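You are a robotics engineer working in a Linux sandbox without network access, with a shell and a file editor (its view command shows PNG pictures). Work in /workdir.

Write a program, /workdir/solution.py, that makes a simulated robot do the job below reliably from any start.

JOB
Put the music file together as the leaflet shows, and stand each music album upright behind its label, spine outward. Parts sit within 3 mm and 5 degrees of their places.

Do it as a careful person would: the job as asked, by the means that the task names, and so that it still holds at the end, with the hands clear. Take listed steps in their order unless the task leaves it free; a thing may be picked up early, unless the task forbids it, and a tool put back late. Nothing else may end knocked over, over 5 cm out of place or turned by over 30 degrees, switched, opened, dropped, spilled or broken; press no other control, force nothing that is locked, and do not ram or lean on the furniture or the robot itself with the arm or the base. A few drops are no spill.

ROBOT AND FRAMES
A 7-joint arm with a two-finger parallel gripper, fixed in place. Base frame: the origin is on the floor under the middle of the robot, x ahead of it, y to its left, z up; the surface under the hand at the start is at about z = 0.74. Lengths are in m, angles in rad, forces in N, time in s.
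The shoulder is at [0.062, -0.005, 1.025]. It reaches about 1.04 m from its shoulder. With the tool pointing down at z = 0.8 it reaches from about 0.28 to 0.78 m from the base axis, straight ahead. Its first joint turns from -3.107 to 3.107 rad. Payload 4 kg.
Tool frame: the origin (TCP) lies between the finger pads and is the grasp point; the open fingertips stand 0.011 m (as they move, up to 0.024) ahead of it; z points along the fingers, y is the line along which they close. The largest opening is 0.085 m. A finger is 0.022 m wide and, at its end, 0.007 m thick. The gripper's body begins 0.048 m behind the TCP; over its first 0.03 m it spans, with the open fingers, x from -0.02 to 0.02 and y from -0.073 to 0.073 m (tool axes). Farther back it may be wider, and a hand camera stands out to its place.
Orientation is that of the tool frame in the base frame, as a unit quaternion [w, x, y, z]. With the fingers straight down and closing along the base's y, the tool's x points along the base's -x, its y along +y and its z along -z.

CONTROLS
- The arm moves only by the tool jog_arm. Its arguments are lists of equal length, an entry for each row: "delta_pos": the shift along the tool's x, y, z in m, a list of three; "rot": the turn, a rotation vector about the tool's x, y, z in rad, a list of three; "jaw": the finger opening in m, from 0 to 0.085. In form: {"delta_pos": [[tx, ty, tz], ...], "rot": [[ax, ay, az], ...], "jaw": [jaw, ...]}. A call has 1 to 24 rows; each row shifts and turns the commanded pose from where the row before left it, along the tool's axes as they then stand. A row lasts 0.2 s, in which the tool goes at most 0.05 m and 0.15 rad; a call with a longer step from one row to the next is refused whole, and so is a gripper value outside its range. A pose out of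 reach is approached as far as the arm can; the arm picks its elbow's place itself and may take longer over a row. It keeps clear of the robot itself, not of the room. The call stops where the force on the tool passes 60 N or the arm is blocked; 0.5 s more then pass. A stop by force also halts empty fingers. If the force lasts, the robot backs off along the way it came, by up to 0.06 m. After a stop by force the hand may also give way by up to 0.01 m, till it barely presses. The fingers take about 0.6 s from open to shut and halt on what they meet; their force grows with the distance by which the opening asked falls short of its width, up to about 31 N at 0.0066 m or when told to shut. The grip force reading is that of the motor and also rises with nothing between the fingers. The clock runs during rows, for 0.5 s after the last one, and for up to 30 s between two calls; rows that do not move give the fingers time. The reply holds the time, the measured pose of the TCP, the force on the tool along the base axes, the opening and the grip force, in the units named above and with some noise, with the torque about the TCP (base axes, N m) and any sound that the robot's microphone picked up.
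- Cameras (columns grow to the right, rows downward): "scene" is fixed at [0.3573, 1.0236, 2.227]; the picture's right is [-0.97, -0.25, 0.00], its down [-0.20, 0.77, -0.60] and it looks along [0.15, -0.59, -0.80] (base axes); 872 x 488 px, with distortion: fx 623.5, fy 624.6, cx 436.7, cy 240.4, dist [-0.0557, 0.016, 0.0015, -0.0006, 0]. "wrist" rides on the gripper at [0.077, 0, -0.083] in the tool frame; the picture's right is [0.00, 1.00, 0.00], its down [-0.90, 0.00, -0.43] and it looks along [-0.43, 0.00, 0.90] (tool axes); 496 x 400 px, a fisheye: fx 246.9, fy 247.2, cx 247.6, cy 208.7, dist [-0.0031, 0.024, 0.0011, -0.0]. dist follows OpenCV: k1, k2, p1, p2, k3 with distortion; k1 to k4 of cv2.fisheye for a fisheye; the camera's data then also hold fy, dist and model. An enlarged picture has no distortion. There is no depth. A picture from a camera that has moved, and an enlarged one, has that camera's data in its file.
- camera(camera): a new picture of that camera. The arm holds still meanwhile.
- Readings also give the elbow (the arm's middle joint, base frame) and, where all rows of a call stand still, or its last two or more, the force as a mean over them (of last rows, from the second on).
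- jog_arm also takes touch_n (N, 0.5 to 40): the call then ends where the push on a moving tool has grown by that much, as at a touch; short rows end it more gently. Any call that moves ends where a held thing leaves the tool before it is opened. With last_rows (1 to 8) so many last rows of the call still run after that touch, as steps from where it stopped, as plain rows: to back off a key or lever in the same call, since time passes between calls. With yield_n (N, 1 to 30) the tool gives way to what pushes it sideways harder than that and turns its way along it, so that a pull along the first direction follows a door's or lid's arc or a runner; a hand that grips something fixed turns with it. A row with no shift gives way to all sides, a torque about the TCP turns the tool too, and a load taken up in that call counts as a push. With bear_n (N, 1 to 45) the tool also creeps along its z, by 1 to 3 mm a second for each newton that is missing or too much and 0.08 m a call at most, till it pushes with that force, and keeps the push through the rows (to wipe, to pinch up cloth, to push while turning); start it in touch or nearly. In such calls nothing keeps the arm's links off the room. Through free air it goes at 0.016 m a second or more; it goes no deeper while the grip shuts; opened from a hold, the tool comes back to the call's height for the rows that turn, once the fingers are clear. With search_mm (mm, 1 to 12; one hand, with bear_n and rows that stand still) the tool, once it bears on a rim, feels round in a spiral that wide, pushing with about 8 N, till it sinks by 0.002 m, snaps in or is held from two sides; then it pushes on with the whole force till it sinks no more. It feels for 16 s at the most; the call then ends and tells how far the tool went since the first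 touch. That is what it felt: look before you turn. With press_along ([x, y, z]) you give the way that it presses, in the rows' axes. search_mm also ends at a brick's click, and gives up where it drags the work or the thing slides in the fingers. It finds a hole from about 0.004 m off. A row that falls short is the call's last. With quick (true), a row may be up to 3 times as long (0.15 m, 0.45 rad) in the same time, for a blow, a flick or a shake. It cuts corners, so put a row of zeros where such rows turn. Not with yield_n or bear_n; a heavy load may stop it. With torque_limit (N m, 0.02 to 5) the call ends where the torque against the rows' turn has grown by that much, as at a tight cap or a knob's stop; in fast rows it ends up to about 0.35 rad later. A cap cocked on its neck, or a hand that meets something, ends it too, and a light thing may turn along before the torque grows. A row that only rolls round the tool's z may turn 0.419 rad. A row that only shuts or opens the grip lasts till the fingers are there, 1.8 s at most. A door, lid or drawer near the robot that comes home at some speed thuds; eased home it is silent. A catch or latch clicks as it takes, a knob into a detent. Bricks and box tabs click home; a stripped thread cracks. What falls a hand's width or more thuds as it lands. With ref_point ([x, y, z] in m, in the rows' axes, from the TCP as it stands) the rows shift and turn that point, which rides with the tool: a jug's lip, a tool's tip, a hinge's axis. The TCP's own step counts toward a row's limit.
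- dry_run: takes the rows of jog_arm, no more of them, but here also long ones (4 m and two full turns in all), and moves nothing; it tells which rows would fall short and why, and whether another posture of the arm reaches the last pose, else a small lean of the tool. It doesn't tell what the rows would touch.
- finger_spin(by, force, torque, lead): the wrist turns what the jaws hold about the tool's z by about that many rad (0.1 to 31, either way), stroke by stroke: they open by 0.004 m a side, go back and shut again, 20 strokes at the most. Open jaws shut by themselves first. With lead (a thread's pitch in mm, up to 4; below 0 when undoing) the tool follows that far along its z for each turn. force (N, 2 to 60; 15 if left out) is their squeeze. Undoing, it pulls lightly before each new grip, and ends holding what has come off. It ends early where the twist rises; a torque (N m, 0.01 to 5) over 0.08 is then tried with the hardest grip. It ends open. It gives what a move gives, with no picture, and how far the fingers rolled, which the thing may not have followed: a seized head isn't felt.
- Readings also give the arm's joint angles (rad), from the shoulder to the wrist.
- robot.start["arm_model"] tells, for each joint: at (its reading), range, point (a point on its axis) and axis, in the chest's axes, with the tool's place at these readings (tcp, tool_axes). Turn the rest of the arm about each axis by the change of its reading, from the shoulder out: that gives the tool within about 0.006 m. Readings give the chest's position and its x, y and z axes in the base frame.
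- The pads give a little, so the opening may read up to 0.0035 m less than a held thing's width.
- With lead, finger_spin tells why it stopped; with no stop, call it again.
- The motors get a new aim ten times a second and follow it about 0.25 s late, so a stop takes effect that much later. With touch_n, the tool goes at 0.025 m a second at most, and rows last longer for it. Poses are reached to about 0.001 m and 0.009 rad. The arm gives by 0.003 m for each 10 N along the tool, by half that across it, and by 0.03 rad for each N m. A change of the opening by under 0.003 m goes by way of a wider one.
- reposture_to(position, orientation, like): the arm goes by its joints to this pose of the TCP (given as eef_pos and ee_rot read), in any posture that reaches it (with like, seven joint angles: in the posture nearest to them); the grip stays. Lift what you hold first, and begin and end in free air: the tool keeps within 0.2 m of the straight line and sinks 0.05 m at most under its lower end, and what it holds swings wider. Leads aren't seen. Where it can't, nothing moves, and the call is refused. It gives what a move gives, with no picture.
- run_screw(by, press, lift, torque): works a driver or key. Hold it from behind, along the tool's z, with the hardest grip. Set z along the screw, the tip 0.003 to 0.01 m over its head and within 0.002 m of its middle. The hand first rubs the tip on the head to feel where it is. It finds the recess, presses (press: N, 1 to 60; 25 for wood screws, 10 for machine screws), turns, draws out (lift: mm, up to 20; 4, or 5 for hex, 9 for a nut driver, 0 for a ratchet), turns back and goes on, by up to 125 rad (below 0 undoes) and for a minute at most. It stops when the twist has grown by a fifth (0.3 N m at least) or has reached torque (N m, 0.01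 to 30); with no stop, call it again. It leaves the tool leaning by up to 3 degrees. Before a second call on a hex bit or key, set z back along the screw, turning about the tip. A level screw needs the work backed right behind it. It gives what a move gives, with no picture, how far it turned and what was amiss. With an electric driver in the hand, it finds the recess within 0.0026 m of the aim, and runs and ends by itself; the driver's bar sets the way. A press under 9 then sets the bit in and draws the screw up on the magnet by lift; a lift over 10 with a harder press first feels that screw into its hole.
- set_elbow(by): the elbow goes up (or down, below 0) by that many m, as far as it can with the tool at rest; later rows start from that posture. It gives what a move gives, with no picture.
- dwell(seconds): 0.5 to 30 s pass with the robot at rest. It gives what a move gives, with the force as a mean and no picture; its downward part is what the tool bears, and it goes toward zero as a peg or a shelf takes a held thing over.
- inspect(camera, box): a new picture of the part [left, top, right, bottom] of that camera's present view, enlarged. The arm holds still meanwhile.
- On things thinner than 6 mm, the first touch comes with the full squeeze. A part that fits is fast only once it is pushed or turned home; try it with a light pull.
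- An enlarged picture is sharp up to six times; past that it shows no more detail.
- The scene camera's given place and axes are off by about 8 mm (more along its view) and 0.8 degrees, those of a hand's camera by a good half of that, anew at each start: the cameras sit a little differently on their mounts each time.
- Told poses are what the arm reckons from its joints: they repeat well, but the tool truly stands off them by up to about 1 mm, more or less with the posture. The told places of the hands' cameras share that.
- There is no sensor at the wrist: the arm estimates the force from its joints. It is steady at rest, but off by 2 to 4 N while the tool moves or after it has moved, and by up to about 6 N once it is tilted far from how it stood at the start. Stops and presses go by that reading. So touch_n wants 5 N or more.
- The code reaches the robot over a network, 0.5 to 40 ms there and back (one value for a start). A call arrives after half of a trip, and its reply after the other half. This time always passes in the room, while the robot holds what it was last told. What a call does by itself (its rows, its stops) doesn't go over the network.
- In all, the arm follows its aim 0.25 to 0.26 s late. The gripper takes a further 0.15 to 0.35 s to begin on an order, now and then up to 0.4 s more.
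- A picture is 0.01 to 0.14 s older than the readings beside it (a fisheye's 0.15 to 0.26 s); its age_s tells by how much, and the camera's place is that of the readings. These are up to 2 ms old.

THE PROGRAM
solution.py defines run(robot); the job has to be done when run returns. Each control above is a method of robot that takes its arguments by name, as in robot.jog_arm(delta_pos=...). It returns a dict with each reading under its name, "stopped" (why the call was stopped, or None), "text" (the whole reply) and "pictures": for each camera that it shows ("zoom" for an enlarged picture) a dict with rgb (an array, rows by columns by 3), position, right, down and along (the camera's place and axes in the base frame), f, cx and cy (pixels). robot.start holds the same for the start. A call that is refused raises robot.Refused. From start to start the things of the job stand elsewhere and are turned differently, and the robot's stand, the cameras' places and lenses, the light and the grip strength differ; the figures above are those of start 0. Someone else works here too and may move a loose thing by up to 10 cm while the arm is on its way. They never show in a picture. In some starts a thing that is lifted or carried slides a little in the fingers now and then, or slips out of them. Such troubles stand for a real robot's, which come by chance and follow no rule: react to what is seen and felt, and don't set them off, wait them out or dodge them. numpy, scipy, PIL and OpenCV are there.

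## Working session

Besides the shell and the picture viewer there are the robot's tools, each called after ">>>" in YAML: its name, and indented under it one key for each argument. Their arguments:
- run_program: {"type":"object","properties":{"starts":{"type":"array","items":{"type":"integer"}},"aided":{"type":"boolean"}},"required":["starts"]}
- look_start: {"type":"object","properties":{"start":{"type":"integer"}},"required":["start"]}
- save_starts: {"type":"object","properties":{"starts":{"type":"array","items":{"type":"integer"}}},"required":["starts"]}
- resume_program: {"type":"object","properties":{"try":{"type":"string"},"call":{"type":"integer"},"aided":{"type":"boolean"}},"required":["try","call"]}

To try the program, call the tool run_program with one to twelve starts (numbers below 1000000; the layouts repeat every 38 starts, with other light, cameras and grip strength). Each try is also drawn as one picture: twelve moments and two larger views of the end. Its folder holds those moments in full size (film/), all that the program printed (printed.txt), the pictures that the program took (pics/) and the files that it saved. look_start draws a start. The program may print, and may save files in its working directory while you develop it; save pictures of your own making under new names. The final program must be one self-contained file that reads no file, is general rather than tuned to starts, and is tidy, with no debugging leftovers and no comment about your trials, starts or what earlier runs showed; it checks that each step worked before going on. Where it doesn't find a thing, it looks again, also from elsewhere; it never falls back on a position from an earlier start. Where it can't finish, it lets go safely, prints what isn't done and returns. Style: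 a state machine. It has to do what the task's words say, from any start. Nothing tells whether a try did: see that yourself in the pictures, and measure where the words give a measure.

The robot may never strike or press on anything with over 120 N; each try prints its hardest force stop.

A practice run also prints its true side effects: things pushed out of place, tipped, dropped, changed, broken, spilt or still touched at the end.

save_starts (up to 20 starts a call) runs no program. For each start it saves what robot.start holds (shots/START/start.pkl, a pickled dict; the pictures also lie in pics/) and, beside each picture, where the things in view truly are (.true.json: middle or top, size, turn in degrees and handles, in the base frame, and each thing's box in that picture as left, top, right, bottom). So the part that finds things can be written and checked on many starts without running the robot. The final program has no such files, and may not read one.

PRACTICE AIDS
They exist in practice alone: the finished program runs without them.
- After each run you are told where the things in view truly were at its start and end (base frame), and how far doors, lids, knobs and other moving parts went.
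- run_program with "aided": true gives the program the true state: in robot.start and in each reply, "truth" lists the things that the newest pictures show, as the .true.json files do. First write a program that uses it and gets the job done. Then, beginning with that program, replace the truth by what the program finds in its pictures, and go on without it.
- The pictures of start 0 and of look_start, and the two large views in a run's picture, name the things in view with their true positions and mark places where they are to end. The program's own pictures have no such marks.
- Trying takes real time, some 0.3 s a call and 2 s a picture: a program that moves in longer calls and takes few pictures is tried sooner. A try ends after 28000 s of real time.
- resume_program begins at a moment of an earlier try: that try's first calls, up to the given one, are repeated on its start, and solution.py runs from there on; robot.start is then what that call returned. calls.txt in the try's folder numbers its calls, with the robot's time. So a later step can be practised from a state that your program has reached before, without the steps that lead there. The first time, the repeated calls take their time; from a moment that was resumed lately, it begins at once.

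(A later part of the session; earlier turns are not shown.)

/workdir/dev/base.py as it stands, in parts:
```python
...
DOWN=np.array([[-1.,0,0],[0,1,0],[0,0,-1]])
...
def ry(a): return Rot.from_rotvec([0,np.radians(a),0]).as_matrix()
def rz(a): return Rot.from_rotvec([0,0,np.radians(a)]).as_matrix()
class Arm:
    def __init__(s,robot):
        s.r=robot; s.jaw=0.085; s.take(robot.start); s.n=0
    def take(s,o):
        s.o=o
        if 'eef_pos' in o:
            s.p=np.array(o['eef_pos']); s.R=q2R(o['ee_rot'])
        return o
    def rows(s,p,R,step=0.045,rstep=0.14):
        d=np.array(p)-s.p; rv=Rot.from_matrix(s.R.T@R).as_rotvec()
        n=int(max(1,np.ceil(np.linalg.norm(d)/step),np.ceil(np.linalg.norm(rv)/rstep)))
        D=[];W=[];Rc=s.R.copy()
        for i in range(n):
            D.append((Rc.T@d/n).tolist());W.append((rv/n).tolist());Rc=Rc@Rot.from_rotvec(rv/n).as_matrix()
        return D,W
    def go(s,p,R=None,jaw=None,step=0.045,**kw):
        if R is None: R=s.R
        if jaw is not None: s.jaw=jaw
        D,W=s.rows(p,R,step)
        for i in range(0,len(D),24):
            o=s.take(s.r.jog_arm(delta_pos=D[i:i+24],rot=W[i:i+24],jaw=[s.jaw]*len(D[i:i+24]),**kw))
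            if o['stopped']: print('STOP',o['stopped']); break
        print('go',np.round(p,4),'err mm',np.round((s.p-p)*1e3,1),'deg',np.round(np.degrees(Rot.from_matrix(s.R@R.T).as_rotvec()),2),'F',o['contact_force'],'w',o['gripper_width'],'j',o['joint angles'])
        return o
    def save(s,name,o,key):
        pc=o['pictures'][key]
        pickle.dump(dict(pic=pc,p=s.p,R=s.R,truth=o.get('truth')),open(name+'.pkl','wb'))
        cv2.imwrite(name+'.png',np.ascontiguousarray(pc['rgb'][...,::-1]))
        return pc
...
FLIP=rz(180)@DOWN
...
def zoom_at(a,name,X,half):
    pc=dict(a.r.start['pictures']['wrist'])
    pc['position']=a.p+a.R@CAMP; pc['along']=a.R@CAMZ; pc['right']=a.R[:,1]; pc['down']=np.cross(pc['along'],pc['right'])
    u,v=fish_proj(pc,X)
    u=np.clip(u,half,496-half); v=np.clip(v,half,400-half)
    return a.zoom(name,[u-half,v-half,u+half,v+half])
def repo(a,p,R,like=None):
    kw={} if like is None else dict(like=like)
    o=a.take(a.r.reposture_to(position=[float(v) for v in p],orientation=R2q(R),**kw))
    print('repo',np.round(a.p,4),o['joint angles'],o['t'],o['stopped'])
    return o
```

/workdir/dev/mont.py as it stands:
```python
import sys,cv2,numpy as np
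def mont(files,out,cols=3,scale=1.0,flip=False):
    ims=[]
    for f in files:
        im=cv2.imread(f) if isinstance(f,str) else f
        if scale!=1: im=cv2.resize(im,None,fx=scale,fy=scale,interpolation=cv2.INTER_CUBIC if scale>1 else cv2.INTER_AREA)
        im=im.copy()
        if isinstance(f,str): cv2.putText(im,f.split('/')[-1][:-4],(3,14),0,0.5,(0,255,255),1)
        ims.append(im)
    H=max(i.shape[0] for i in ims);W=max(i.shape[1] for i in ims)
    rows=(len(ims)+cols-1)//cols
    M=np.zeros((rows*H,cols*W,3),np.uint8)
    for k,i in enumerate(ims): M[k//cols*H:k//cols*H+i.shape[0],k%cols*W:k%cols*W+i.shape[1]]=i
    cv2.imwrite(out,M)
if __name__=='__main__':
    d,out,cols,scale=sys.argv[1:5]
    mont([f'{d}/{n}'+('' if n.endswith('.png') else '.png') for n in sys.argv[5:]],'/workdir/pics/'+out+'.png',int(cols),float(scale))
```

View /workdir/pics/m1.png

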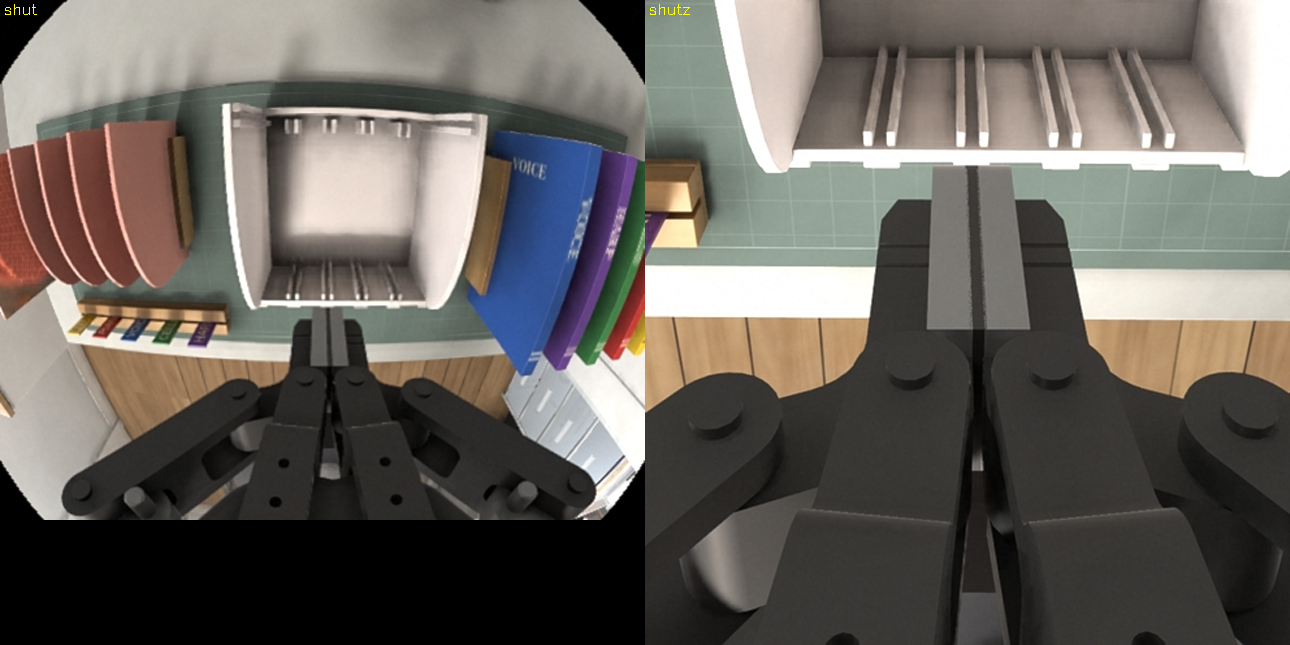

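```bash
cd /workdir; python3 - <<'E'
s=open('dev/base.py').read()
s=s.replace("s.r=robot; s.jaw=0.085; s.take(robot.start); s.n=0","s.r=robot; s.jaw=0.085; s.take(robot.start); s.n=0; s.cp=s.p.copy(); s.cR=s.R.copy(); s.quiet=False")
s=s.replace("d=np.array(p)-s.p; rv=Rot.from_matrix(s.R.T@R).as_rotvec()","d=np.array(p)-s.cp; rv=Rot.from_matrix(s.cR.T@R).as_rotvec()").replace("Rc=s.R.copy()\n","Rc=s.cR.copy()\n")
s=s.replace("if R is None: R=s.R","if R is None: R=s.cR")
s=s.replace("        print('go'","        s.cp,s.cR=(s.p.copy(),s.R.copy()) if o['stopped'] else (np.array(p,float),R)\n        if not s.quiet: print('go'")
s=s.replace("    print('repo'","    a.cp,a.cR=np.array(p,float),R\n    print('repo'")
s+='''
def look(a,cam,tgt,az):
    """tool pose with the camera at cam; tool z tilted"""
    pass
def wait(a,t=0.5): return a.take(a.r.dwell(seconds=t))
'''
open('dev/base.py','w').write(s)
E
cat dev/base.py - > solution.py <<'E'
def run(robot):
    np.set_printoptions(precision=4,suppress=True,linewidth=200)
    a=Arm(robot)
    a.go([0.5,0.0,1.1],DOWN)
    repo(a,[0.55,0,1.1],FLIP,[0,0.3,0,1.4,0,1.4,0])
    def view(n,p,R,T):
        a.go(p,R); wait(a)
        for k,(X,h) in enumerate(T): zoom_at(a,f'{n}{k}',X,h)
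    C=[0.63,0,0.8]
    view('A',[0.58,0,1.0],FLIP,[(C,110),([0.55,0.03,0.8],45),([0.70,0.03,0.8],45)])
    view('B',[0.62,0,0.93],FLIP,[(C,150),([0.55,0.0,0.8],55),([0.705,0.07,0.87],60)])
    a.go([0.6,0,1.0])
    view('C',[0.50,0,0.93],ry(-25)@FLIP,[(C,150),([0.545,0.0,0.8],60),([0.70,0.0,0.8],50),([0.705,0.075,0.87],45)])
    view('D',[0.44,0,0.85],ry(-60)@FLIP,[(C,130),([0.54,0.03,0.8],55),([0.70,0.0,0.8],45)])
    a.go([0.5,0,1.02],FLIP)
    view('E',[0.62,0,0.98],rz(90)@FLIP,[(C,130),([0.545,0.0,0.8],50),([0.70,0.0,0.8],50),([0.705,-0.075,0.87],45)])
    view('F',[0.705,0.0,0.93],rz(90)@FLIP,[([0.66,0,0.8],150),([0.705,0.075,0.88],50),([0.70,0.0,0.8],50),([0.705,-0.075,0.87],45)])
    view('G',[0.54,0.0,0.93],rz(90)@FLIP,[([0.6,0,0.8],150),([0.54,0.03,0.8],50)])
    view('H',[0.54,0.0,0.85],rz(90)@FLIP,[([0.54,0.04,0.8],70)])
    a.go([0.54,0,1.0])
    view('I',[0.62,0,0.98],rz(-90)@FLIP@rz(1),[(C,130),([0.545,0.0,0.8],50),([0.70,0.0,0.8],50),([0.705,0.075,0.87],45)])
    view('J',[0.62,0,1.0],rz(-160)@FLIP,[(C,130),([0.545,0.0,0.8],50),([0.70,0.0,0.8],50)])
    a.go([0.58,0,1.0],rz(-80)@FLIP)
    a.go([0.58,0,1.0],FLIP,jaw=0)
    a.go([0.62,0.06,0.95]); a.go([0.62,0.055,0.84])
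    for i in range(8):
        o=a.go([0.62,0.065+0.002*i,0.84]); 
        if abs(o['contact_force'][1])>14: break
    a.go([0.62,0.05,0.84]); a.go([0.62,0.0,1.0])
    print(a.o['truth'] if 0 else [t for t in robot.camera(camera='wrist')['truth'] if t['name']=='music file'])
E
```

```text
(no output)
```

>>> run_program:
  starts: [0]
  aided: true

```text
start 0: the program ran to its end; ended at 62 s after 71 calls; force stops 0; side effects: none; picture: runs/008_start0/film.png
truly, at the start (base frame, m): mirror panel middle [0.635, 0.338, 0.833], turned 0.0 degrees; file divider middle [0.635, 0.299, 0.815], turned -90.0 degrees; file divider middle [0.635, 0.259, 0.815], turned -90.0 degrees; file divider middle [0.635, 0.219, 0.815], turned -90.0 degrees; file divider middle [0.635, 0.179, 0.815], turned -90.0 degrees; file label middle [0.47, 0.212, 0.784], turned -90.0 degrees; music album middle [0.605, -0.265, 0.827], turned -90.0 degrees; file label middle [0.47, 0.356, 0.784], turned -90.0 degrees; music album middle [0.605, -0.357, 0.827], turned -90.0 degrees; file label middle [0.47, 0.164, 0.784], turned -90.0 degrees; music album middle [0.605, -0.219, 0.827], turned -90.0 degrees; file label middle [0.47, 0.308, 0.784], turned -90.0 degrees; music album middle [0.605, -0.311, 0.827], turned -90.0 degrees; file label middle [0.47, 0.26, 0.784], turned -90.0 degrees; music album middle [0.605, -0.173, 0.827], turned -90.0 degrees; music file middle [0.624, 0.0, 0.818], turned -90.0 degrees
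truly, at the end (base frame, m): mirror panel middle [0.635, 0.338, 0.833], turned 0.0 degrees; file divider middle [0.635, 0.299, 0.815], turned -90.0 degrees; file divider middle [0.635, 0.259, 0.815], turned -90.0 degrees; file divider middle [0.635, 0.219, 0.815], turned -90.0 degrees; file divider middle [0.635, 0.179, 0.815], turned -90.0 degrees; file label middle [0.47, 0.212, 0.784], turned -90.0 degrees; music album middle [0.605, -0.265, 0.827], turned -90.0 degrees; file label middle [0.47, 0.356, 0.784], turned -90.0 degrees; music album middle [0.605, -0.357, 0.827], turned -90.0 degrees; file label middle [0.47, 0.164, 0.784], turned -90.0 degrees; music album middle [0.605, -0.219, 0.827], turned -90.0 degrees; file label middle [0.47, 0.308, 0.784], turned -90.0 degrees; music album middle [0.605, -0.311, 0.827], turned -90.0 degrees; file label middle [0.47, 0.26, 0.784], turned -90.0 degrees; music album middle [0.605, -0.173, 0.827], turned -90.0 degrees; music file middle [0.624, 0.0, 0.818], turned -90.0 degrees
.1  5.5 31.8] deg [ -9.99  16.02 -65.2 ] F [-1.1, 0.0, -0.5] w 0.0853 j [-0.021, 0.946, -0.119, 0.454, 0.082, 2.056, 2.307]
go [0.58 0.   1.  ] err mm [22.1 31.6 34.7] deg [-13.31  13.99 -87.18] F [0.8, -1.7, -1.0] w 0.0853 j [-0.14, 0.965, -0.822, 0.56, 0.569, 2.049, 3.058]
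go [0.58 0.   1.  ] err mm [21.  32.3 33.8] deg [ -24.61    3.68 -164.22] F [-0.8, -1.2, -1.0] w 0.0 j [-0.168, 0.974, -0.923, 0.586, 0.632, 2.044, 3.054]
go [0.62 0.06 0.95] err mm [-57.2 -94.5  43.3] deg [ -24.43    3.85 -164.13] F [-0.8, -0.2, -0.6] w 0.0 j [-0.417, 0.904, -0.96, 0.958, 0.595, 1.836, 3.06]
go [0.62  0.055 0.84 ] err mm [-90.5 -84.8  48.3] deg [ -24.61    3.68 -164.22] F [-0.1, -0.1, 0.3] w 0.0 j [-0.499, 0.944, -0.939, 1.3, 0.621, 1.529, 2.957]
go [0.62  0.065 0.84 ] err mm [ -88.3 -104.5   47.6] deg [ -24.61    3.85 -164.22] F [-0.2, -0.1, -0.4] w 0.0 j [-0.513, 0.949, -0.937, 1.29, 0.627, 1.532, 2.976]
go [0.62  0.067 0.84 ] err mm [ -87.7 -108.3   47.5] deg [ -24.59    3.68 -164.11] F [0.8, -0.7, -1.1] w 0.0 j [-0.515, 0.949, -0.937, 1.288, 0.628, 1.534, 2.979]
go [0.62  0.069 0.84 ] err mm [ -87.4 -112.4   47.6] deg [ -24.59    3.68 -164.11] F [1.2, -0.5, -1.4] w 0.0 j [-0.517, 0.951, -0.935, 1.285, 0.628, 1.536, 2.983]
go [0.62  0.071 0.84 ] err mm [ -86.7 -116.4   47.5] deg [ -24.59    3.68 -164.11] F [0.6, -0.6, -1.8] w 0.0 j [-0.52, 0.953, -0.935, 1.283, 0.63, 1.538, 2.988]
go [0.62  0.073 0.84 ] err mm [ -86.2 -120.5   47.2] deg [ -24.59    3.68 -164.11] F [0.3, -1.2, -0.9] w 0.0 j [-0.522, 0.953, -0.934, 1.279, 0.632, 1.539, 2.991]
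go [0.62  0.075 0.84 ] err mm [ -85.9 -124.3   47.4] deg [ -24.59    3.68 -164.11] F [0.2, -0.9, -1.0] w 0.0 j [-0.524, 0.955, -0.934, 1.276, 0.632, 1.541, 2.995]
go [0.62  0.077 0.84 ] err mm [ -85.4 -128.3   47.3] deg [ -24.59    3.68 -164.11] F [-0.6, -0.6, 0.1] w 0.0 j [-0.525, 0.955, -0.934, 1.274, 0.634, 1.543, 3.0]
go [0.62  0.079 0.84 ] err mm [ -84.9 -131.9   46.4] deg [ -24.59    3.68 -164.11] F [-0.4, -1.5, -1.4] w 0.0 j [-0.527, 0.958, -0.932, 1.271, 0.635, 1.543, 3.004]
go [0.62 0.05 0.84] err mm [-92.1 -75.   48.6] deg [ -24.59    3.51 -164.11] F [-0.5, -0.2, -1.4] w 0.0 j [-0.492, 0.939, -0.939, 1.309, 0.616, 1.524, 2.946]
go [0.62 0.   1.  ] err mm [-56.6  22.7  46.5] deg [ -24.4     3.68 -164.15] F [0.3, -0.8, -1.1] w 0.0 j [-0.274, 0.867, -0.941, 0.812, 0.552, 1.963, 3.0]
[{'name': 'music file', 'centre': [0.624, 0.0, 0.818], 'size': [0.166, 0.18, 0.142], 'yaw': -90.0, 'tilt': 0, 'foot_top_z': [0.747, 0.888]}]
```

```bash
cd /workdir; head -22 runs/008_start0/printed.txt | cut -c1-190; python3 dev/mont.py runs/008_start0 m1 4 0.9 A0 A1 A2 B0 B1 B2 C0 C1 C2 C3 D0 D1; python3 dev/mont.py runs/008_start0 m2 4 0.9 D2 E0 E1 E2 E3 F0 F1 F2 F3 G0 G1 H0
```

```text
go [0.5 0.  1.1] err mm [ 0.  -0.8  0.2] deg [ 0.   -0.11  0.  ] F [0.3, -0.7, -2.2] w 0.0853 j [0.483, 0.34, 0.726, 1.34, -0.223, 1.541, -2.923]
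repo [ 0.5496 -0.0007  1.1002] [0.103, 0.429, 0.182, 1.138, -0.073, 1.581, 0.058] 11.2 None
go [0.58 0.   1.  ] err mm [ 0.2 -0.4  0.2] deg [ 0.    0.11 -0.11] F [-0.4, 0.0, -0.8] w 0.0853 j [0.094, 0.538, 0.168, 1.283, -0.089, 1.33, 0.07]
go [0.62 0.   0.93] err mm [-0.6 -0.3  0.5] deg [ 0.    0.   -0.11] F [-1.2, -0.5, -0.6] w 0.0853 j [0.096, 0.682, 0.185, 1.257, -0.124, 1.213, 0.089]
go [0.6 0.  1. ] err mm [-0.2  0.   0.5] deg [ 0.    0.   -0.11] F [-0.3, -0.9, -0.8] w 0.0853 j [0.101, 0.585, 0.188, 1.203, -0.106, 1.363, 0.077]
go [0.5  0.   0.93] err mm [ 0.2 -0.5 -0.4] deg [-0.05  0.18  0.22] F [-0.5, -0.8, -0.7] w 0.0853 j [0.117, 0.215, 0.147, 2.155, -0.122, 0.342, 0.129]
go [0.44 0.   0.85] err mm [33.9 -0.1 45.8] deg [-0.1  20.38 -0.06] F [-1.5, -1.0, -1.4] w 0.0853 j [-0.169, 0.279, -0.199, 2.529, -0.164, -0.36, 0.173]
go [0.5  0.   1.02] err mm [88.9  0.1 14.9] deg [ 0.12 19.92 -0.12] F [-0.2, 0.7, -0.8] w 0.0853 j [0.059, 0.867, 0.22, 0.614, -0.147, 2.018, 0.072]
go [0.62 0.   0.98] err mm [-5.9 -0.2 35.4] deg [-11.47  17.17 -66.86] F [0.2, -0.5, 0.4] w 0.0853 j [0.016, 0.963, 0.084, 0.469, -0.061, 2.049, 0.417]
go [0.705 0.    0.93 ] err mm [-77.5 -78.7  27.5] deg [-11.48  17.17 -66.97] F [0.4, 0.1, -0.8] w 0.0853 j [-0.098, 1.031, 0.094, 0.513, -0.03, 1.937, 0.545]
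go [0.54 0.   0.93] err mm [27.9 73.9 48.7] deg [-11.56  16.91 -66.87] F [-0.1, -1.2, -0.9] w 0.0853 j [0.143, 0.806, 0.056, 0.908, -0.07, 1.765, 0.291]
go [0.54 0.   0.85] err mm [ 1.4 73.9 53.3] deg [-11.47  17.17 -66.86] F [-0.1, -0.5, -0.4] w 0.0853 j [0.147, 0.794, 0.045, 1.183, -0.068, 1.504, 0.3]
go [0.54 0.   1.  ] err mm [50.9 73.  44.7] deg [-11.47  17.   -66.87] F [-0.6, -0.5, -0.5] w 0.0853 j [0.106, 0.89, -0.028, 0.531, -0.023, 2.056, 0.257]
go [0.62 0.   0.98] err mm [-9.5  5.8 36.1] deg [-13.84  15.7  -82.58] F [-0.4, -0.8, -0.7] w 0.0853 j [-0.122, 0.99, -0.602, 0.504, 0.438, 2.049, 3.063]
go [0.62 0.   1.  ] err mm [-5.1  5.5 31.8] deg [ -9.99  16.02 -65.2 ] F [-1.1, 0.0, -0.5] w 0.0853 j [-0.021, 0.946, -0.119, 0.454, 0.082, 2.056, 2.307]
go [0.58 0.   1.  ] err mm [22.1 31.6 34.7] deg [-13.31  13.99 -87.18] F [0.8, -1.7, -1.0] w 0.0853 j [-0.14, 0.965, -0.822, 0.56, 0.569, 2.049, 3.058]
go [0.58 0.   1.  ] err mm [21.  32.3 33.8] deg [ -24.61    3.68 -164.22] F [-0.8, -1.2, -1.0] w 0.0 j [-0.168, 0.974, -0.923, 0.586, 0.632, 2.044, 3.054]
go [0.62 0.06 0.95] err mm [-57.2 -94.5  43.3] deg [ -24.43    3.85 -164.13] F [-0.8, -0.2, -0.6] w 0.0 j [-0.417, 0.904, -0.96, 0.958, 0.595, 1.836, 3.06]
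go [0.62  0.055 0.84 ] err mm [-90.5 -84.8  48.3] deg [ -24.61    3.68 -164.22] F [-0.1, -0.1, 0.3] w 0.0 j [-0.499, 0.944, -0.939, 1.3, 0.621, 1.529, 2.957]
go [0.62  0.065 0.84 ] err mm [ -88.3 -104.5   47.6] deg [ -24.61    3.85 -164.22] F [-0.2, -0.1, -0.4] w 0.0 j [-0.513, 0.949, -0.937, 1.29, 0.627, 1.532, 2.976]
go [0.62  0.067 0.84 ] err mm [ -87.7 -108.3   47.5] deg [ -24.59    3.68 -164.11] F [0.8, -0.7, -1.1] w 0.0 j [-0.515, 0.949, -0.937, 1.288, 0.628, 1.534, 2.979]
go [0.62  0.069 0.84 ] err mm [ -87.4 -112.4   47.6] deg [ -24.59    3.68 -164.11] F [1.2, -0.5, -1.4] w 0.0 j [-0.517, 0.951, -0.935, 1.285, 0.628, 1.536, 2.983]
```

View /workdir/pics/m1.png

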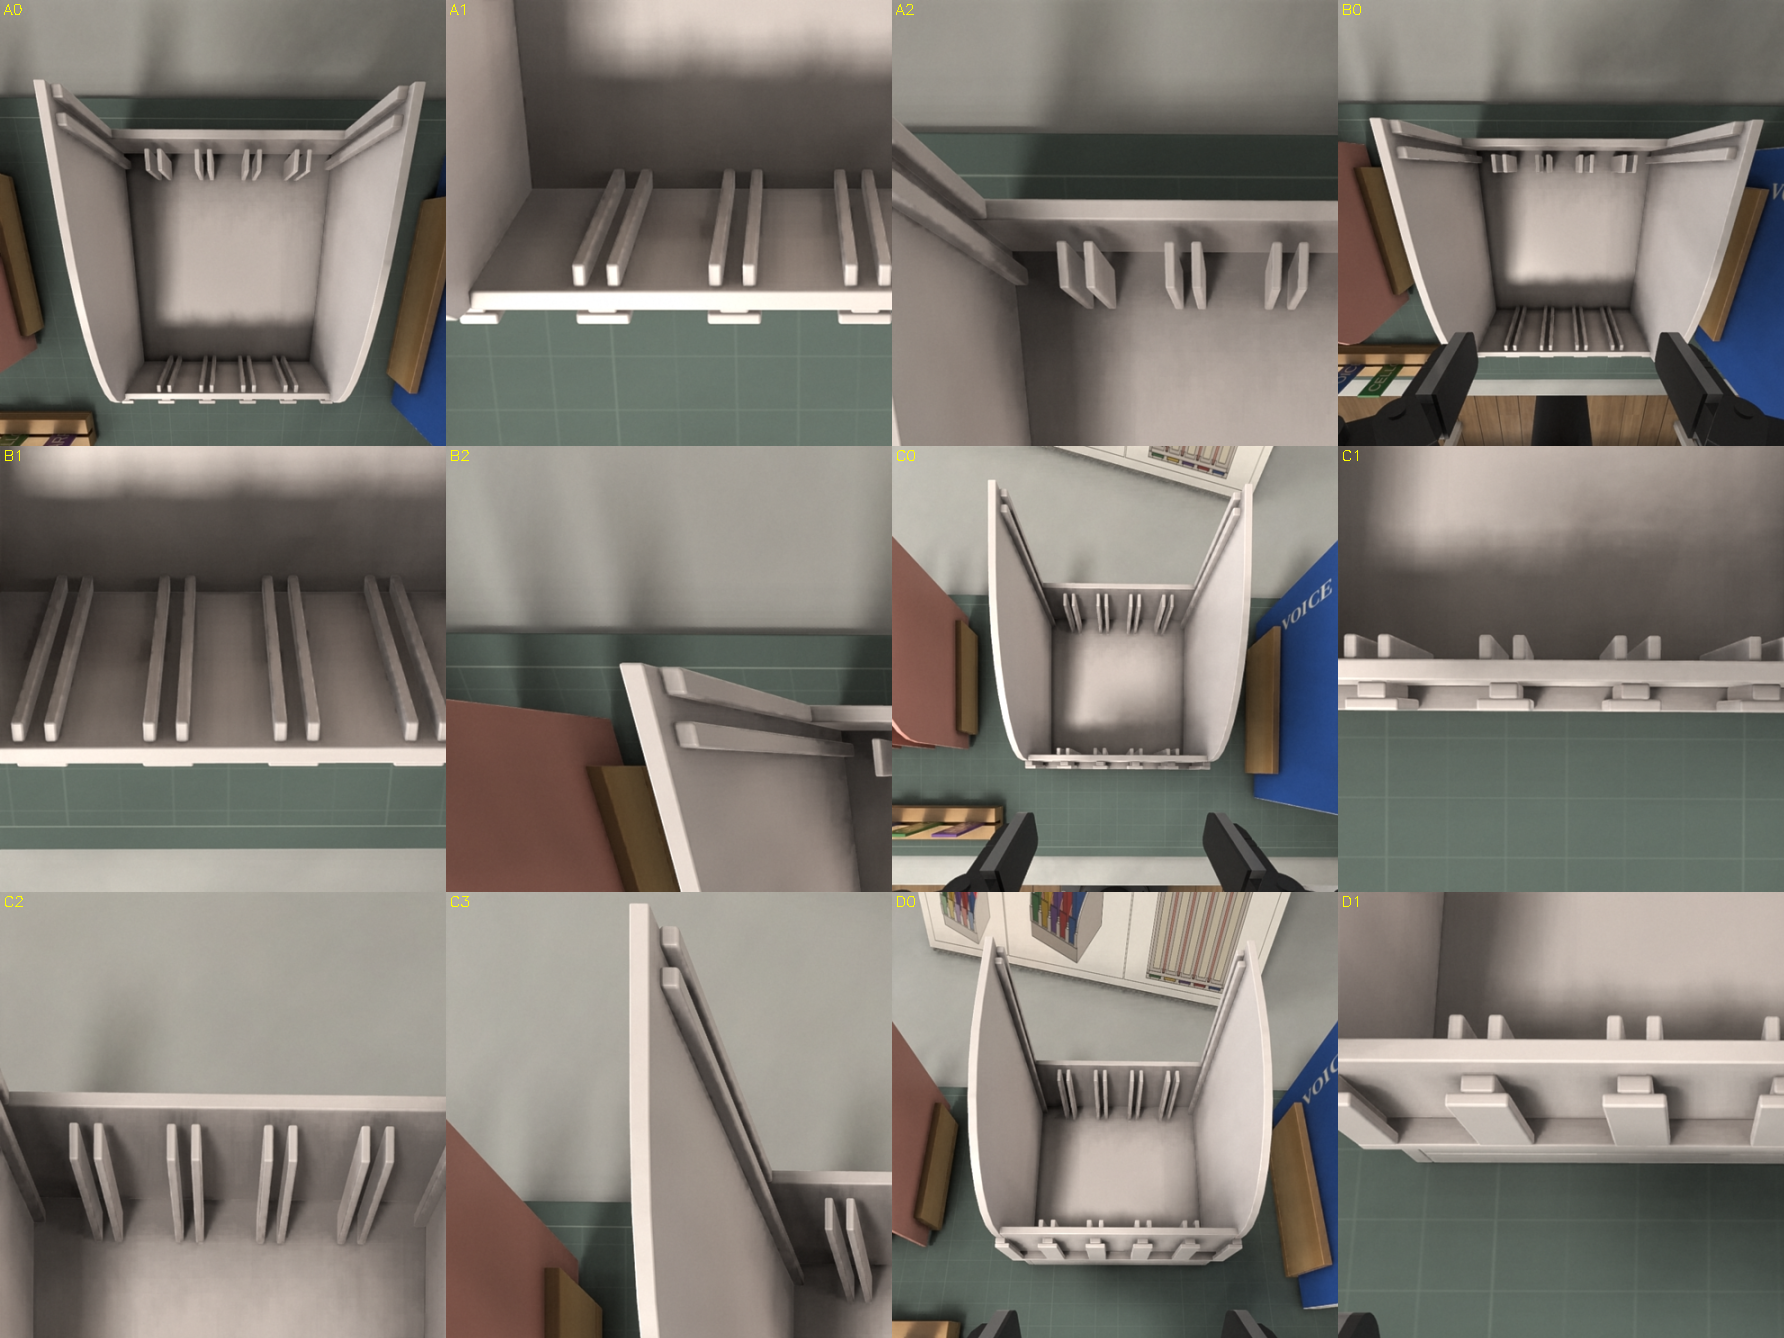

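View /workdir/pics/m2.png

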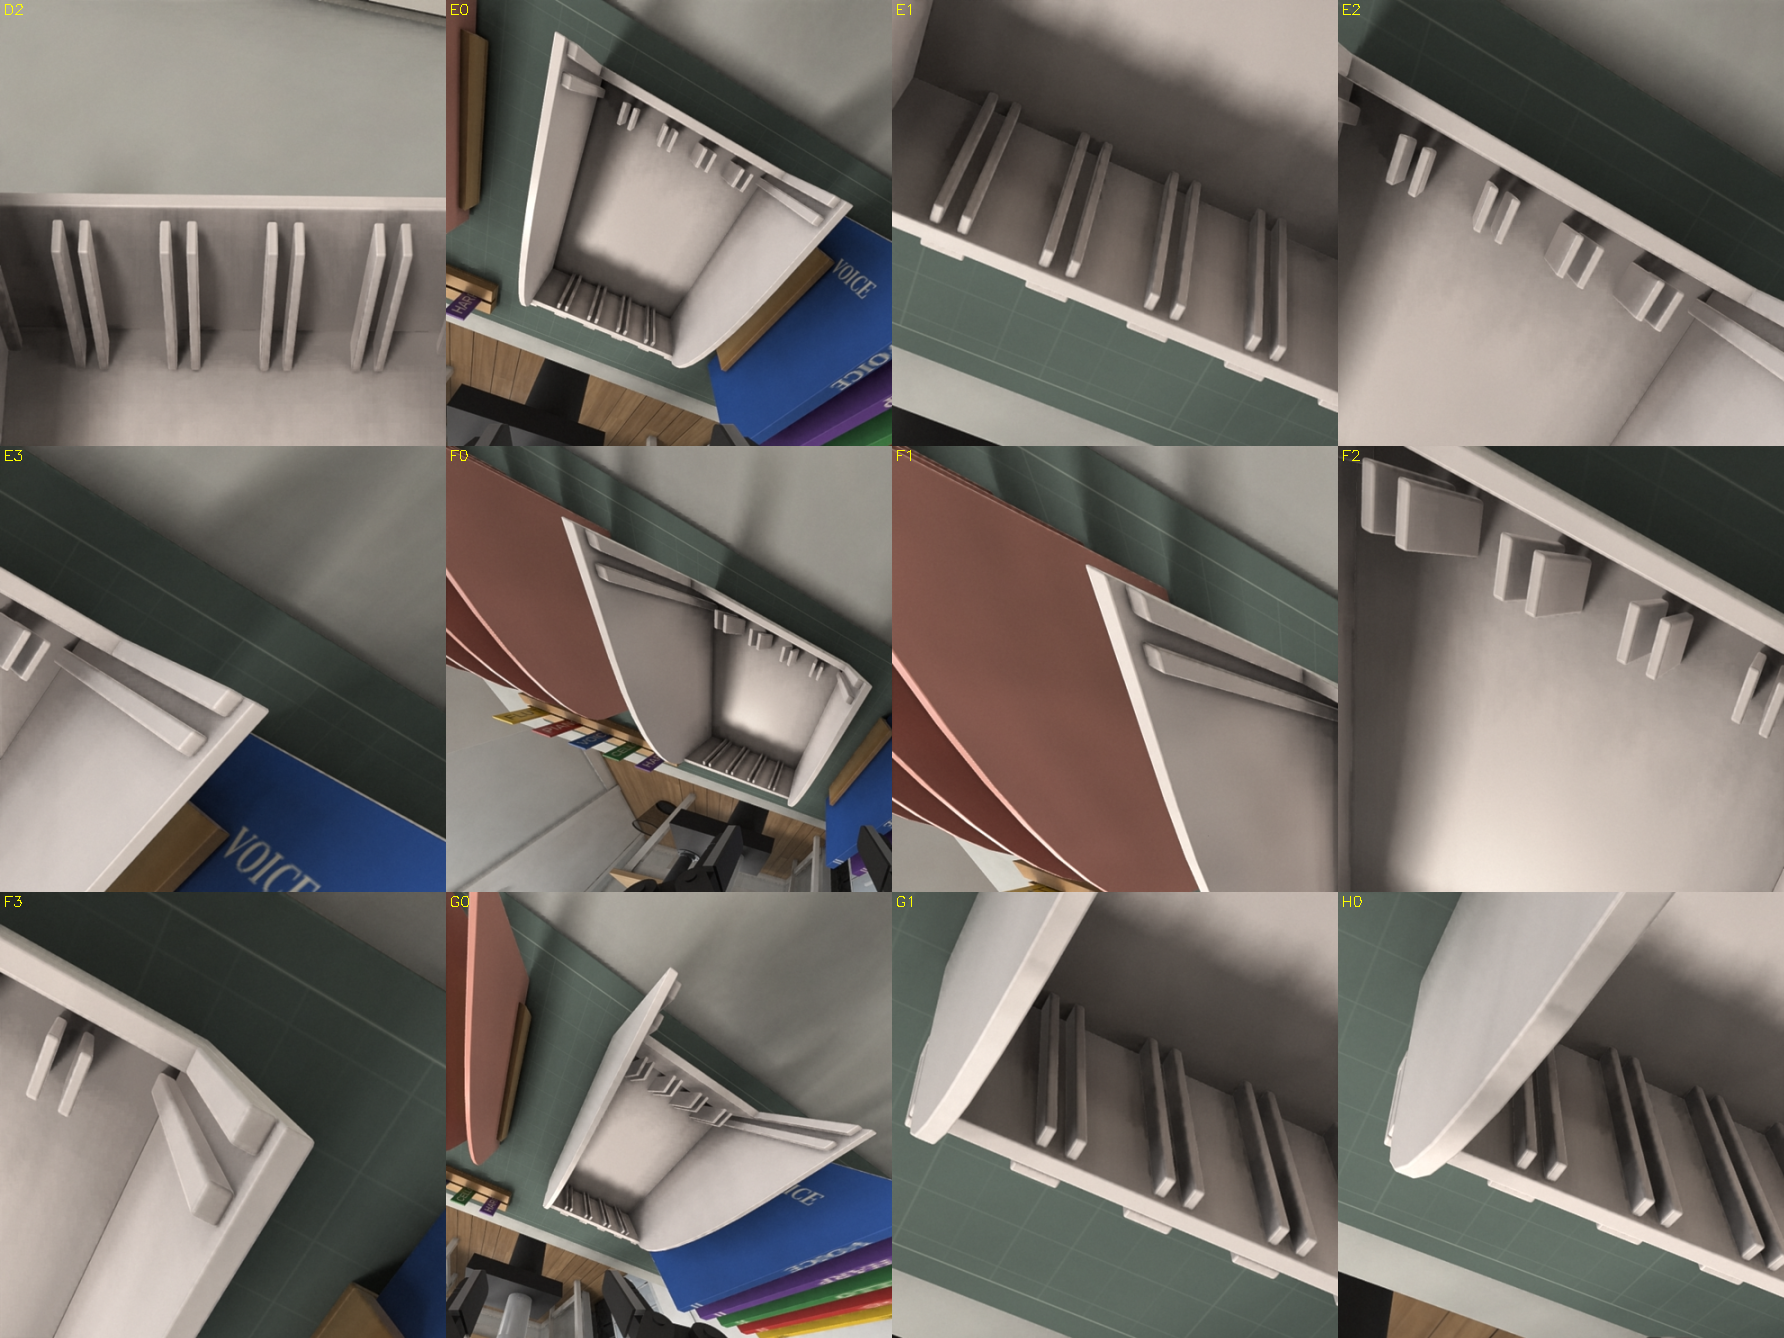

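```bash
cd /workdir; cat > dev/ba0.py <<'E'
import pickle,numpy as np
from scipy.optimize import least_squares
from scipy.spatial.transform import Rotation as Rot
np.set_printoptions(precision=1,suppress=True,linewidth=160)
m1='A0 A1 A2 B0 B1 B2 C0 C1 C2 C3 D0 D1'.split(); m2='D2 E0 E1 E2 E3 F0 F1 F2 F3 G0 G1 H0'.split()
r6='A0 A1 A2 B0 B1 C0 C1 D0 D1'.split()
def V(n):
    if n.startswith('6'): return pickle.load(open(f'runs/006_start0/{n[1:]}.pkl','rb'))['pic']
    return pickle.load(open(f'runs/008_start0/{n}.pkl','rb'))['pic']
def px(n,u,v):
    if n.startswith('6'):
        k=r6.index(n[1:]); return np.array([u-k%3*496,v-k//3*496.])
    k=(m1 if n in m1 else m2).index(n); return np.array([u-k%4*446,v-k//4*446])/0.9
obs={
'wallL_out':[('A0',34,81),('B0',1369,119),('C0',988,481),('E0',555,33),('F0',562,517),('B2',620,663),('C3',629,904),('F1',1086,565),('6D0',537,1102)],
'wallR_out':[('A0',425,83),('B0',1763,121),('C0',1252,484),('E0',852,205),('F0',871,686),('G0',875,1133),('E3',268,710),('F3',314,1141),('6D0',967,1107)],
'frontrib1_top':[('A1',579,272),('B1',17,731),('C1',1350,642),('E1',937,213),('6B0',286,820),('6A1',755,346)],
'frontrib2_top':[('A1',613,273),('B1',50,732),('C1',1384,642),('E1',965,224),('6B0',237,819),('6A1',717,346)],
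'frontrib3_top':[('A1',715,273),('B1',149,731),('C1',1485,642),('E1',1047,257),('6B0',95,818),('6A1',602,345),('D1',1457,1025),('6B1',887,814)],
'frontrib4_top':[('A1',749,273),('B1',182,732),('C1',1520,642),('E1',1074,269),('6B0',47,817),('6A1',563,345),('D1',1495,1025),('6B1',836,814)],
'frontrib5_top':[('A1',851,273),('B1',280,732),('C1',1620,643),('E1',1153,301),('D1',1614,1026),('6B1',681,812)],
'backrib1_top':[('A2',1062,260),('C2',73,1141),('D2',58,237),('E2',1403,159),('F2',1368,494)],
'backrib2_top':[('A2',1090,260),('C2',99,1141),('D2',85,237),('F2',1403,514)],
'backrib3_top':[('A2',1170,261),('C2',171,1142),('D2',165,238),('F2',1501,566)],
'railLback':[('B2',675,682),('C3',671,938),('F1',1137,602)],
'railLfront':[('B2',686,735),('C3',671,978),('F1',1155,658)],
'lip3':[('C1',1520,704),('D1',1476,1100),('6B0',72,728),('6A1',582,271),('A1',735,318),('6B1',863,715)],
'stem3':[('C1',1509,690),('D1',1477,1084),('6B0',71,751),('6A1',581,290),('6B1',862,739)],
'lip1':[('6A1',883,273),('6B0',444,730)],
'fwallL_in':[('A1',470,293),('6A1',884,330),('6B0',447,797)],
'bwallL':[('A2',987,199),('C2',7,1091),('B2',812,706),('C3',771,1171)],
'floorFL':[('A1',531,189),('E1',915,79),('A0',145,359)],
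}
names=list(obs); P={n:V(n) for o in obs.values() for n,_,_ in o}
def proj(pc,X,c):
    R=np.array([pc['right'],pc['down'],pc['along']])
    d=Rot.from_rotvec(c[3:6]).as_matrix().T@(R@(X-pc['position'])-c[:3])
    return np.array([pc['cx']+pc['f']*d[0]/d[2],pc['cy']+pc['f']*d[1]/d[2]])
def res(x):
    r=[]
    for i,n in enumerate(names):
        for v,u,w in obs[n]: r+=list(proj(P[v],x[6+3*i:9+3*i],x[:6])-px(v,u,w))
    return np.array(r)
x=np.r_[np.zeros(6),np.tile([0.62,0,0.8],len(names))]
s=least_squares(res,x,loss='soft_l1',x_scale=0.01)
print(s.x[:6]*1e3,np.median(abs(s.fun)),abs(s.fun).max())
for i,n in enumerate(names): print(n,(s.x[6+3*i:9+3*i]-[0.624,0,0.747])*1e3)
np.save('dev/cal0.npy',s.x[:6])
E
python3 dev/ba0.py
```

```text
[-3.3  2.1 -0.3  6.6  7.4  2.7] 0.7962698169795601 174.6008222163804
wallL_out [ 89.4  81.5 141.8]
wallR_out [ 89.  -83.2 141.3]
frontrib1_top [-73.1  51.7  84.9]
frontrib2_top [-73.2  43.7  85.1]
frontrib3_top [-73.5  20.1  84.5]
frontrib4_top [-73.6  12.1  84.9]
frontrib5_top [-73.8 -11.9  84.6]
backrib1_top [74.9 50.6 59.8]
backrib2_top [74.6 42.5 60.1]
backrib3_top [74.5 19.  60.2]
railLback [ 87.3  74.  137.1]
railLfront [ 77.3  73.9 137.2]
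lip3 [-87.5  16.3  78.8]
stem3 [-84.   16.5  77.9]
lip1 [-86.4  71.2  97.2]
fwallL_in [-76.6  76.6  88.3]
bwallL [90.2 71.6 60.8]
floorFL [-75.1  76.3  15.8]
```

```bash
cd /workdir; cat > dev/measure.py <<'E'
import pickle,numpy as np,cv2,sys,glob
from scipy.optimize import least_squares
from scipy.spatial.transform import Rotation as Rot
from scipy.ndimage import map_coordinates
sys.path.insert(0,'dev')
from mont import mont
np.set_printoptions(precision=2,suppress=True,linewidth=160)
def proj(pc,X,c):
    R=np.array([pc['right'],pc['down'],pc['along']])
    d=((X-pc['position'])@R.T-c[:3])@Rot.from_rotvec(c[3:6]).as_matrix()
    return np.stack([pc['cx']+pc['f']*d[...,0]/d[...,2],pc['cy']+pc['f']*d[...,1]/d[...,2]],-1)
def eye(pc,c): return pc['position']+c[:3]@np.array([pc['right'],pc['down'],pc['along']])
def hidden(E,X,B):
    d=X-E; d=np.where(abs(d)<1e-9,1e-9,d)
    t0=(B[None,:,0]+0.2-E)/d[:,None]; t1=(B[None,:,1]-0.2-E)/d[:,None]
    a=np.minimum(t0,t1).max(2); b=np.maximum(t0,t1).min(2)
    return ((a<b)&(a<1)&(b>0)).any(1)
def search(g,uv,n,r,pol=None):
    t=np.stack([-n[:,1],n[:,0]],1); s=np.arange(-r-1,r+1.01,0.5)
    pr=0
    for k in (-1.5,0,1.5):
        q=uv[:,None]+n[:,None]*s[None,:,None]+t[:,None]*k
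        pr=pr+map_coordinates(g,[q[...,1],q[...,0]],order=1,mode='nearest')/3
    gr=(pr[:,2:]-pr[:,:-2]); s=s[1:-1]
    gr=np.abs(gr) if pol is None else np.where(pol[:,None]==0,np.abs(gr),gr*pol[:,None])
    k=np.argmax((gr*np.exp(-0.5*(s/r)**2))[:,1:-1],1)+1; i=np.arange(len(k))
    a,b,c=gr[i,k-1],gr[i,k],gr[i,k+1]
    ok=(b>=a)&(b>=c)&(b>2.5)
    return s[k]+0.25*(a-c)/np.minimum(a-2*b+c,-1e-6),b,ok
D0=dict(wi=78,wo=83,xb=90,fw0=-81.5,fw1=-76.5,fwz=88,fr1=-71,frz=85,ri=2.75,ro=5.25,pitch=32,bw0=85,bwz=61,br0=69,br1=80,brz=60,bri=2.75,bro=5.25,
 ra0=75.3,ra1=79.3,rb0=85.3,rb1=89.3,ry=73,rz=137,lip0=-89.5,lip1=-86.5,lipw=6.2,lipz=78,stw=3.7,stz=78,floor=6,ledge=48,ri_b=2.75,ro_b=5.25,bri_b=2.75,bro_b=5.25,ra0_b=75.3,ra1_b=79.3,rb0_b=85.3)
def model(d):
    B=[];E=[]
    def top(x0,x1,y0,y1,z,z0=0,sides='xXyY',name=''):
        B.append([[x0,min(y0,y1),z0],[x1,max(y0,y1),z]]); y0,y1=min(y0,y1),max(y0,y1)
        if 'x' in sides:E.append(([x0,y0,z],[x0,y1,z],[1,0,0],name))
        if 'X' in sides:E.append(([x1,y0,z],[x1,y1,z],[-1,0,0],name))
        if 'y' in sides:E.append(([x0,y0,z],[x1,y0,z],[0,1,0],name))
        if 'Y' in sides:E.append(([x0,y1,z],[x1,y1,z],[0,-1,0],name))
    top(d['fw0'],d['fw1'],-76,76,d['fwz'],sides='xX',name='fw')
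    top(d['bw0'],d['xb'],-72,72,d['bwz'],sides='xX',name='bw')
    for k in (-1.5,-.5,.5,1.5):
        y=k*d['pitch']
        for s in (-1,1):
            top(d['fw1'],d['fr1'],y+s*d['ri'],y+s*d['ro'],d['frz'],sides='XyY',name='fr')
            top(d['br0'],d['br1'],y+s*d['bri'],y+s*d['bro'],d['brz'],name='br')
        top(d['lip0'],d['lip1'],y-d['lipw'],y+d['lipw'],d['lipz'],d['ledge'],name='lip')
        top(d['lip1'],d['fw0'],y-d['stw'],y+d['stw'],d['stz'],d['ledge'],sides='yY',name='stem')
    for s in (-1,1):
        top(d['ra0'],d['ra1'],s*d['ry'],s*78,d['rz'],sides='xX'+('y' if s>0 else 'Y'),name='ra')
        top(d['rb0'],d['rb1'],s*d['ry'],s*78,d['rz'],sides='xX'+('y' if s>0 else 'Y'),name='rb')
        top(70,d['xb'],s*d['wi'],s*d['wo'],141.5,sides='XyY',name='wall')
        for x0,x1,z in ((-80,-60,85),(-60,-20,105),(-20,30,125),(30,70,137)): top(x0,x1,s*78,s*83,z,sides='')
        E.append(([-70,s*d['wi'],d['floor']],[60,s*d['wi'],d['floor']],[0,0,0],'floor'))
    E.append(([d['fw1'],-75,d['floor']],[d['fw1'],75,d['floor']],[0,0,0],'floor'))
    return np.array(B,float),E
def samples(E,counts=None):
    if counts is None: counts=[int(np.clip(np.linalg.norm(np.subtract(e[0],e[1]))/3,2,16)) for e in E]
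    X=[];T=[];I=[]
    for e,n in zip(E,counts):
        a,b=np.array(e[0],float),np.array(e[1],float)
        for t in (np.arange(n)+1)/(n+1): X.append(a+(b-a)*t);T.append((b-a)/np.linalg.norm(b-a));I.append(e[2])
    return np.array(X),np.array(T),np.array(I,float),counts
if __name__=='__main__':
    files=sorted(glob.glob('runs/008_start0/[A-J]?.pkl'))+[f'runs/006_start0/{n}.pkl' for n in 'A0 A1 A2 B0 B1 C1 D1 D2 D3 D4 E1 E2'.split()]
    V=[pickle.load(open(f,'rb'))['pic'] for f in files]
    G=[cv2.GaussianBlur(v['rgb'].astype(np.float32).mean(2),(0,0),0.7) for v in V]
    grp=sorted(set(f[:-5] for f in files)); gi=[grp.index(f[:-5]) for f in files]
    O=np.array([0.624,0,0.747]); cal=np.load('dev/cal0.npy'); d=dict(D0); off=np.zeros((len(grp),3))
    keys=[k for k in d if not k.endswith('_b') and k not in('ledge',)]
    for it,rmm in enumerate((2,1.5,1,1,0.7,0.7)):
        B,E=model(d); X,T,I,cn=samples(E); M=[]
        for v,g,k in zip(V,G,gi):
            W=O+off[k]+X*1e-3; uv=proj(v,W,cal); t=proj(v,W+T*1e-4,cal)-uv; t/=np.linalg.norm(t,axis=1)[:,None]; n=np.stack([-t[:,1],t[:,0]],1)
            pol=np.sign(((proj(v,W+I*1e-4,cal)-uv)*n).sum(1))
            vis=~hidden((eye(v,cal)-O)*1e3,X,B)&(uv>8).all(1)&(uv<488).all(1)
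            sc=v['f']/np.linalg.norm(W-v['position'],axis=1).mean()*1e-3
            s,st,ok=search(g,uv,n,max(1.5,rmm*sc),pol)
            i=np.where(vis&ok)[0]; M.append((i,uv[i]+n[i]*s[i,None],n[i],sc))
        def res(x):
            dd=dict(d); dd.update(zip(keys,x[6:6+len(keys)])); X=samples(model(dd)[1],cn)[0]; of=x[6+len(keys):].reshape(-1,3)*1e-3
            r=[((proj(v,O+of[k]+X[i]*1e-3,x[:6]*1e-3)-q)*n).sum(1)/0.6 for v,k,(i,q,n,sc) in zip(V,gi,M)]
            return np.concatenate(r+[of.ravel()*1e3/0.3])
        x=np.r_[cal*1e3,[d[k] for k in keys],off.ravel()*1e3]
        s=least_squares(res,x,loss='cauchy',max_nfev=6)
        cal=s.x[:6]*1e-3; d.update(zip(keys,s.x[6:6+len(keys)])); off=s.x[6+len(keys):].reshape(-1,3)*1e-3
        print(it,cal*1e3,np.median(abs(s.fun))*0.6,len(s.fun))
    print({k:round(float(d[k]),2) for k in keys}); print(dict(zip([g[5:8]+g[-1] for g in grp],off*1e3)))
    pickle.dump((d,cal,dict(zip(grp,off))),open('dev/meas.pkl','wb'))
    B,E=model(d); X,T,I,cn=samples(E); out=[]
    for f,v,k in zip(files,V,gi):
        im=cv2.resize(v['rgb'][...,::-1],None,fx=2,fy=2,interpolation=cv2.INTER_CUBIC); uv=proj(v,O+off[k]+X*1e-3,cal); vis=~hidden((eye(v,cal)-O)*1e3,X,B)
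        for u in uv[vis]: cv2.circle(im,(int(u[0]*2+1),int(u[1]*2+1)),1,(0,0,255),-1)
        cv2.imwrite('/tmp/ov_'+f[5:8]+f[-6:-4]+'.png',im)
E
time python3 dev/measure.py; python3 dev/mont.py /tmp m1 2 0.9 ov_008B1 ov_008B2 ov_006B0 ov_008D2
```

```text
0 [-3.13  1.66 -0.69  5.31  8.52 -3.  ] 0.4030651233210479 4176
1 [-3.11  1.77 -0.8   5.04  8.52 -3.07] 0.30447091622322214 5049
2 [-2.97  1.75 -1.5   3.46  7.69 -3.2 ] 0.2531967734025236 4493
3 [-2.96  1.64 -1.58  3.5   7.64 -3.22] 0.23816717033070778 4631
4 [-2.88  1.84 -2.04  2.85  7.62 -3.2 ] 0.21175310556376936 4433
5 [-2.88  1.84 -2.04  2.85  7.62 -3.2 ] 0.20647575522173994 4439
{'wi': 78.32, 'wo': 83.23, 'xb': 90.47, 'fw0': -82.79, 'fw1': -77.97, 'fwz': 86.78, 'fr1': -71.97, 'frz': 84.91, 'ri': 2.56, 'ro': 5.41, 'pitch': 32.03, 'bw0': 85.54, 'bwz': 60.11, 'br0': 68.51, 'br1': 80.38, 'brz': 60.13, 'bri': 2.59, 'bro': 5.38, 'ra0': 75.2, 'ra1': 80.09, 'rb0': 85.33, 'rb1': 90.17, 'ry': 73.27, 'rz': 137.18, 'lip0': -89.78, 'lip1': -87.31, 'lipw': 6.39, 'lipz': 79.66, 'stw': 3.36, 'stz': 79.8, 'floor': 11.39}
{'006A': array([ 1.36, -1.5 ,  2.68]), '006B': array([ 0.7 , -0.05,  2.29]), '006C': array([1.09, 0.16, 1.57]), '006D': array([ 0.4 , -0.55,  1.11]), '006E': array([ 0.08,  0.19, -0.57]), '008A': array([ 0.09, -0.26,  0.06]), '008B': array([-0.11, -0.36,  0.25]), '008C': array([ 0.11, -0.25,  0.27]), '008D': array([-0.27, -0.38,  0.27]), '008E': array([ 0.18, -0.03, -0.12]), '008F': array([-0.3 , -0.15, -0.25]), '008G': array([0.06, 0.03, 0.08]), '008H': array([10.78, 11.59, 17.27]), '008I': array([-0.49, -0.33, -0.47]), '008J': array([-0.3 , -0.16, -0.29])}
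real	0m6.419s
user	0m7.491s
sys	0m0.204s
```

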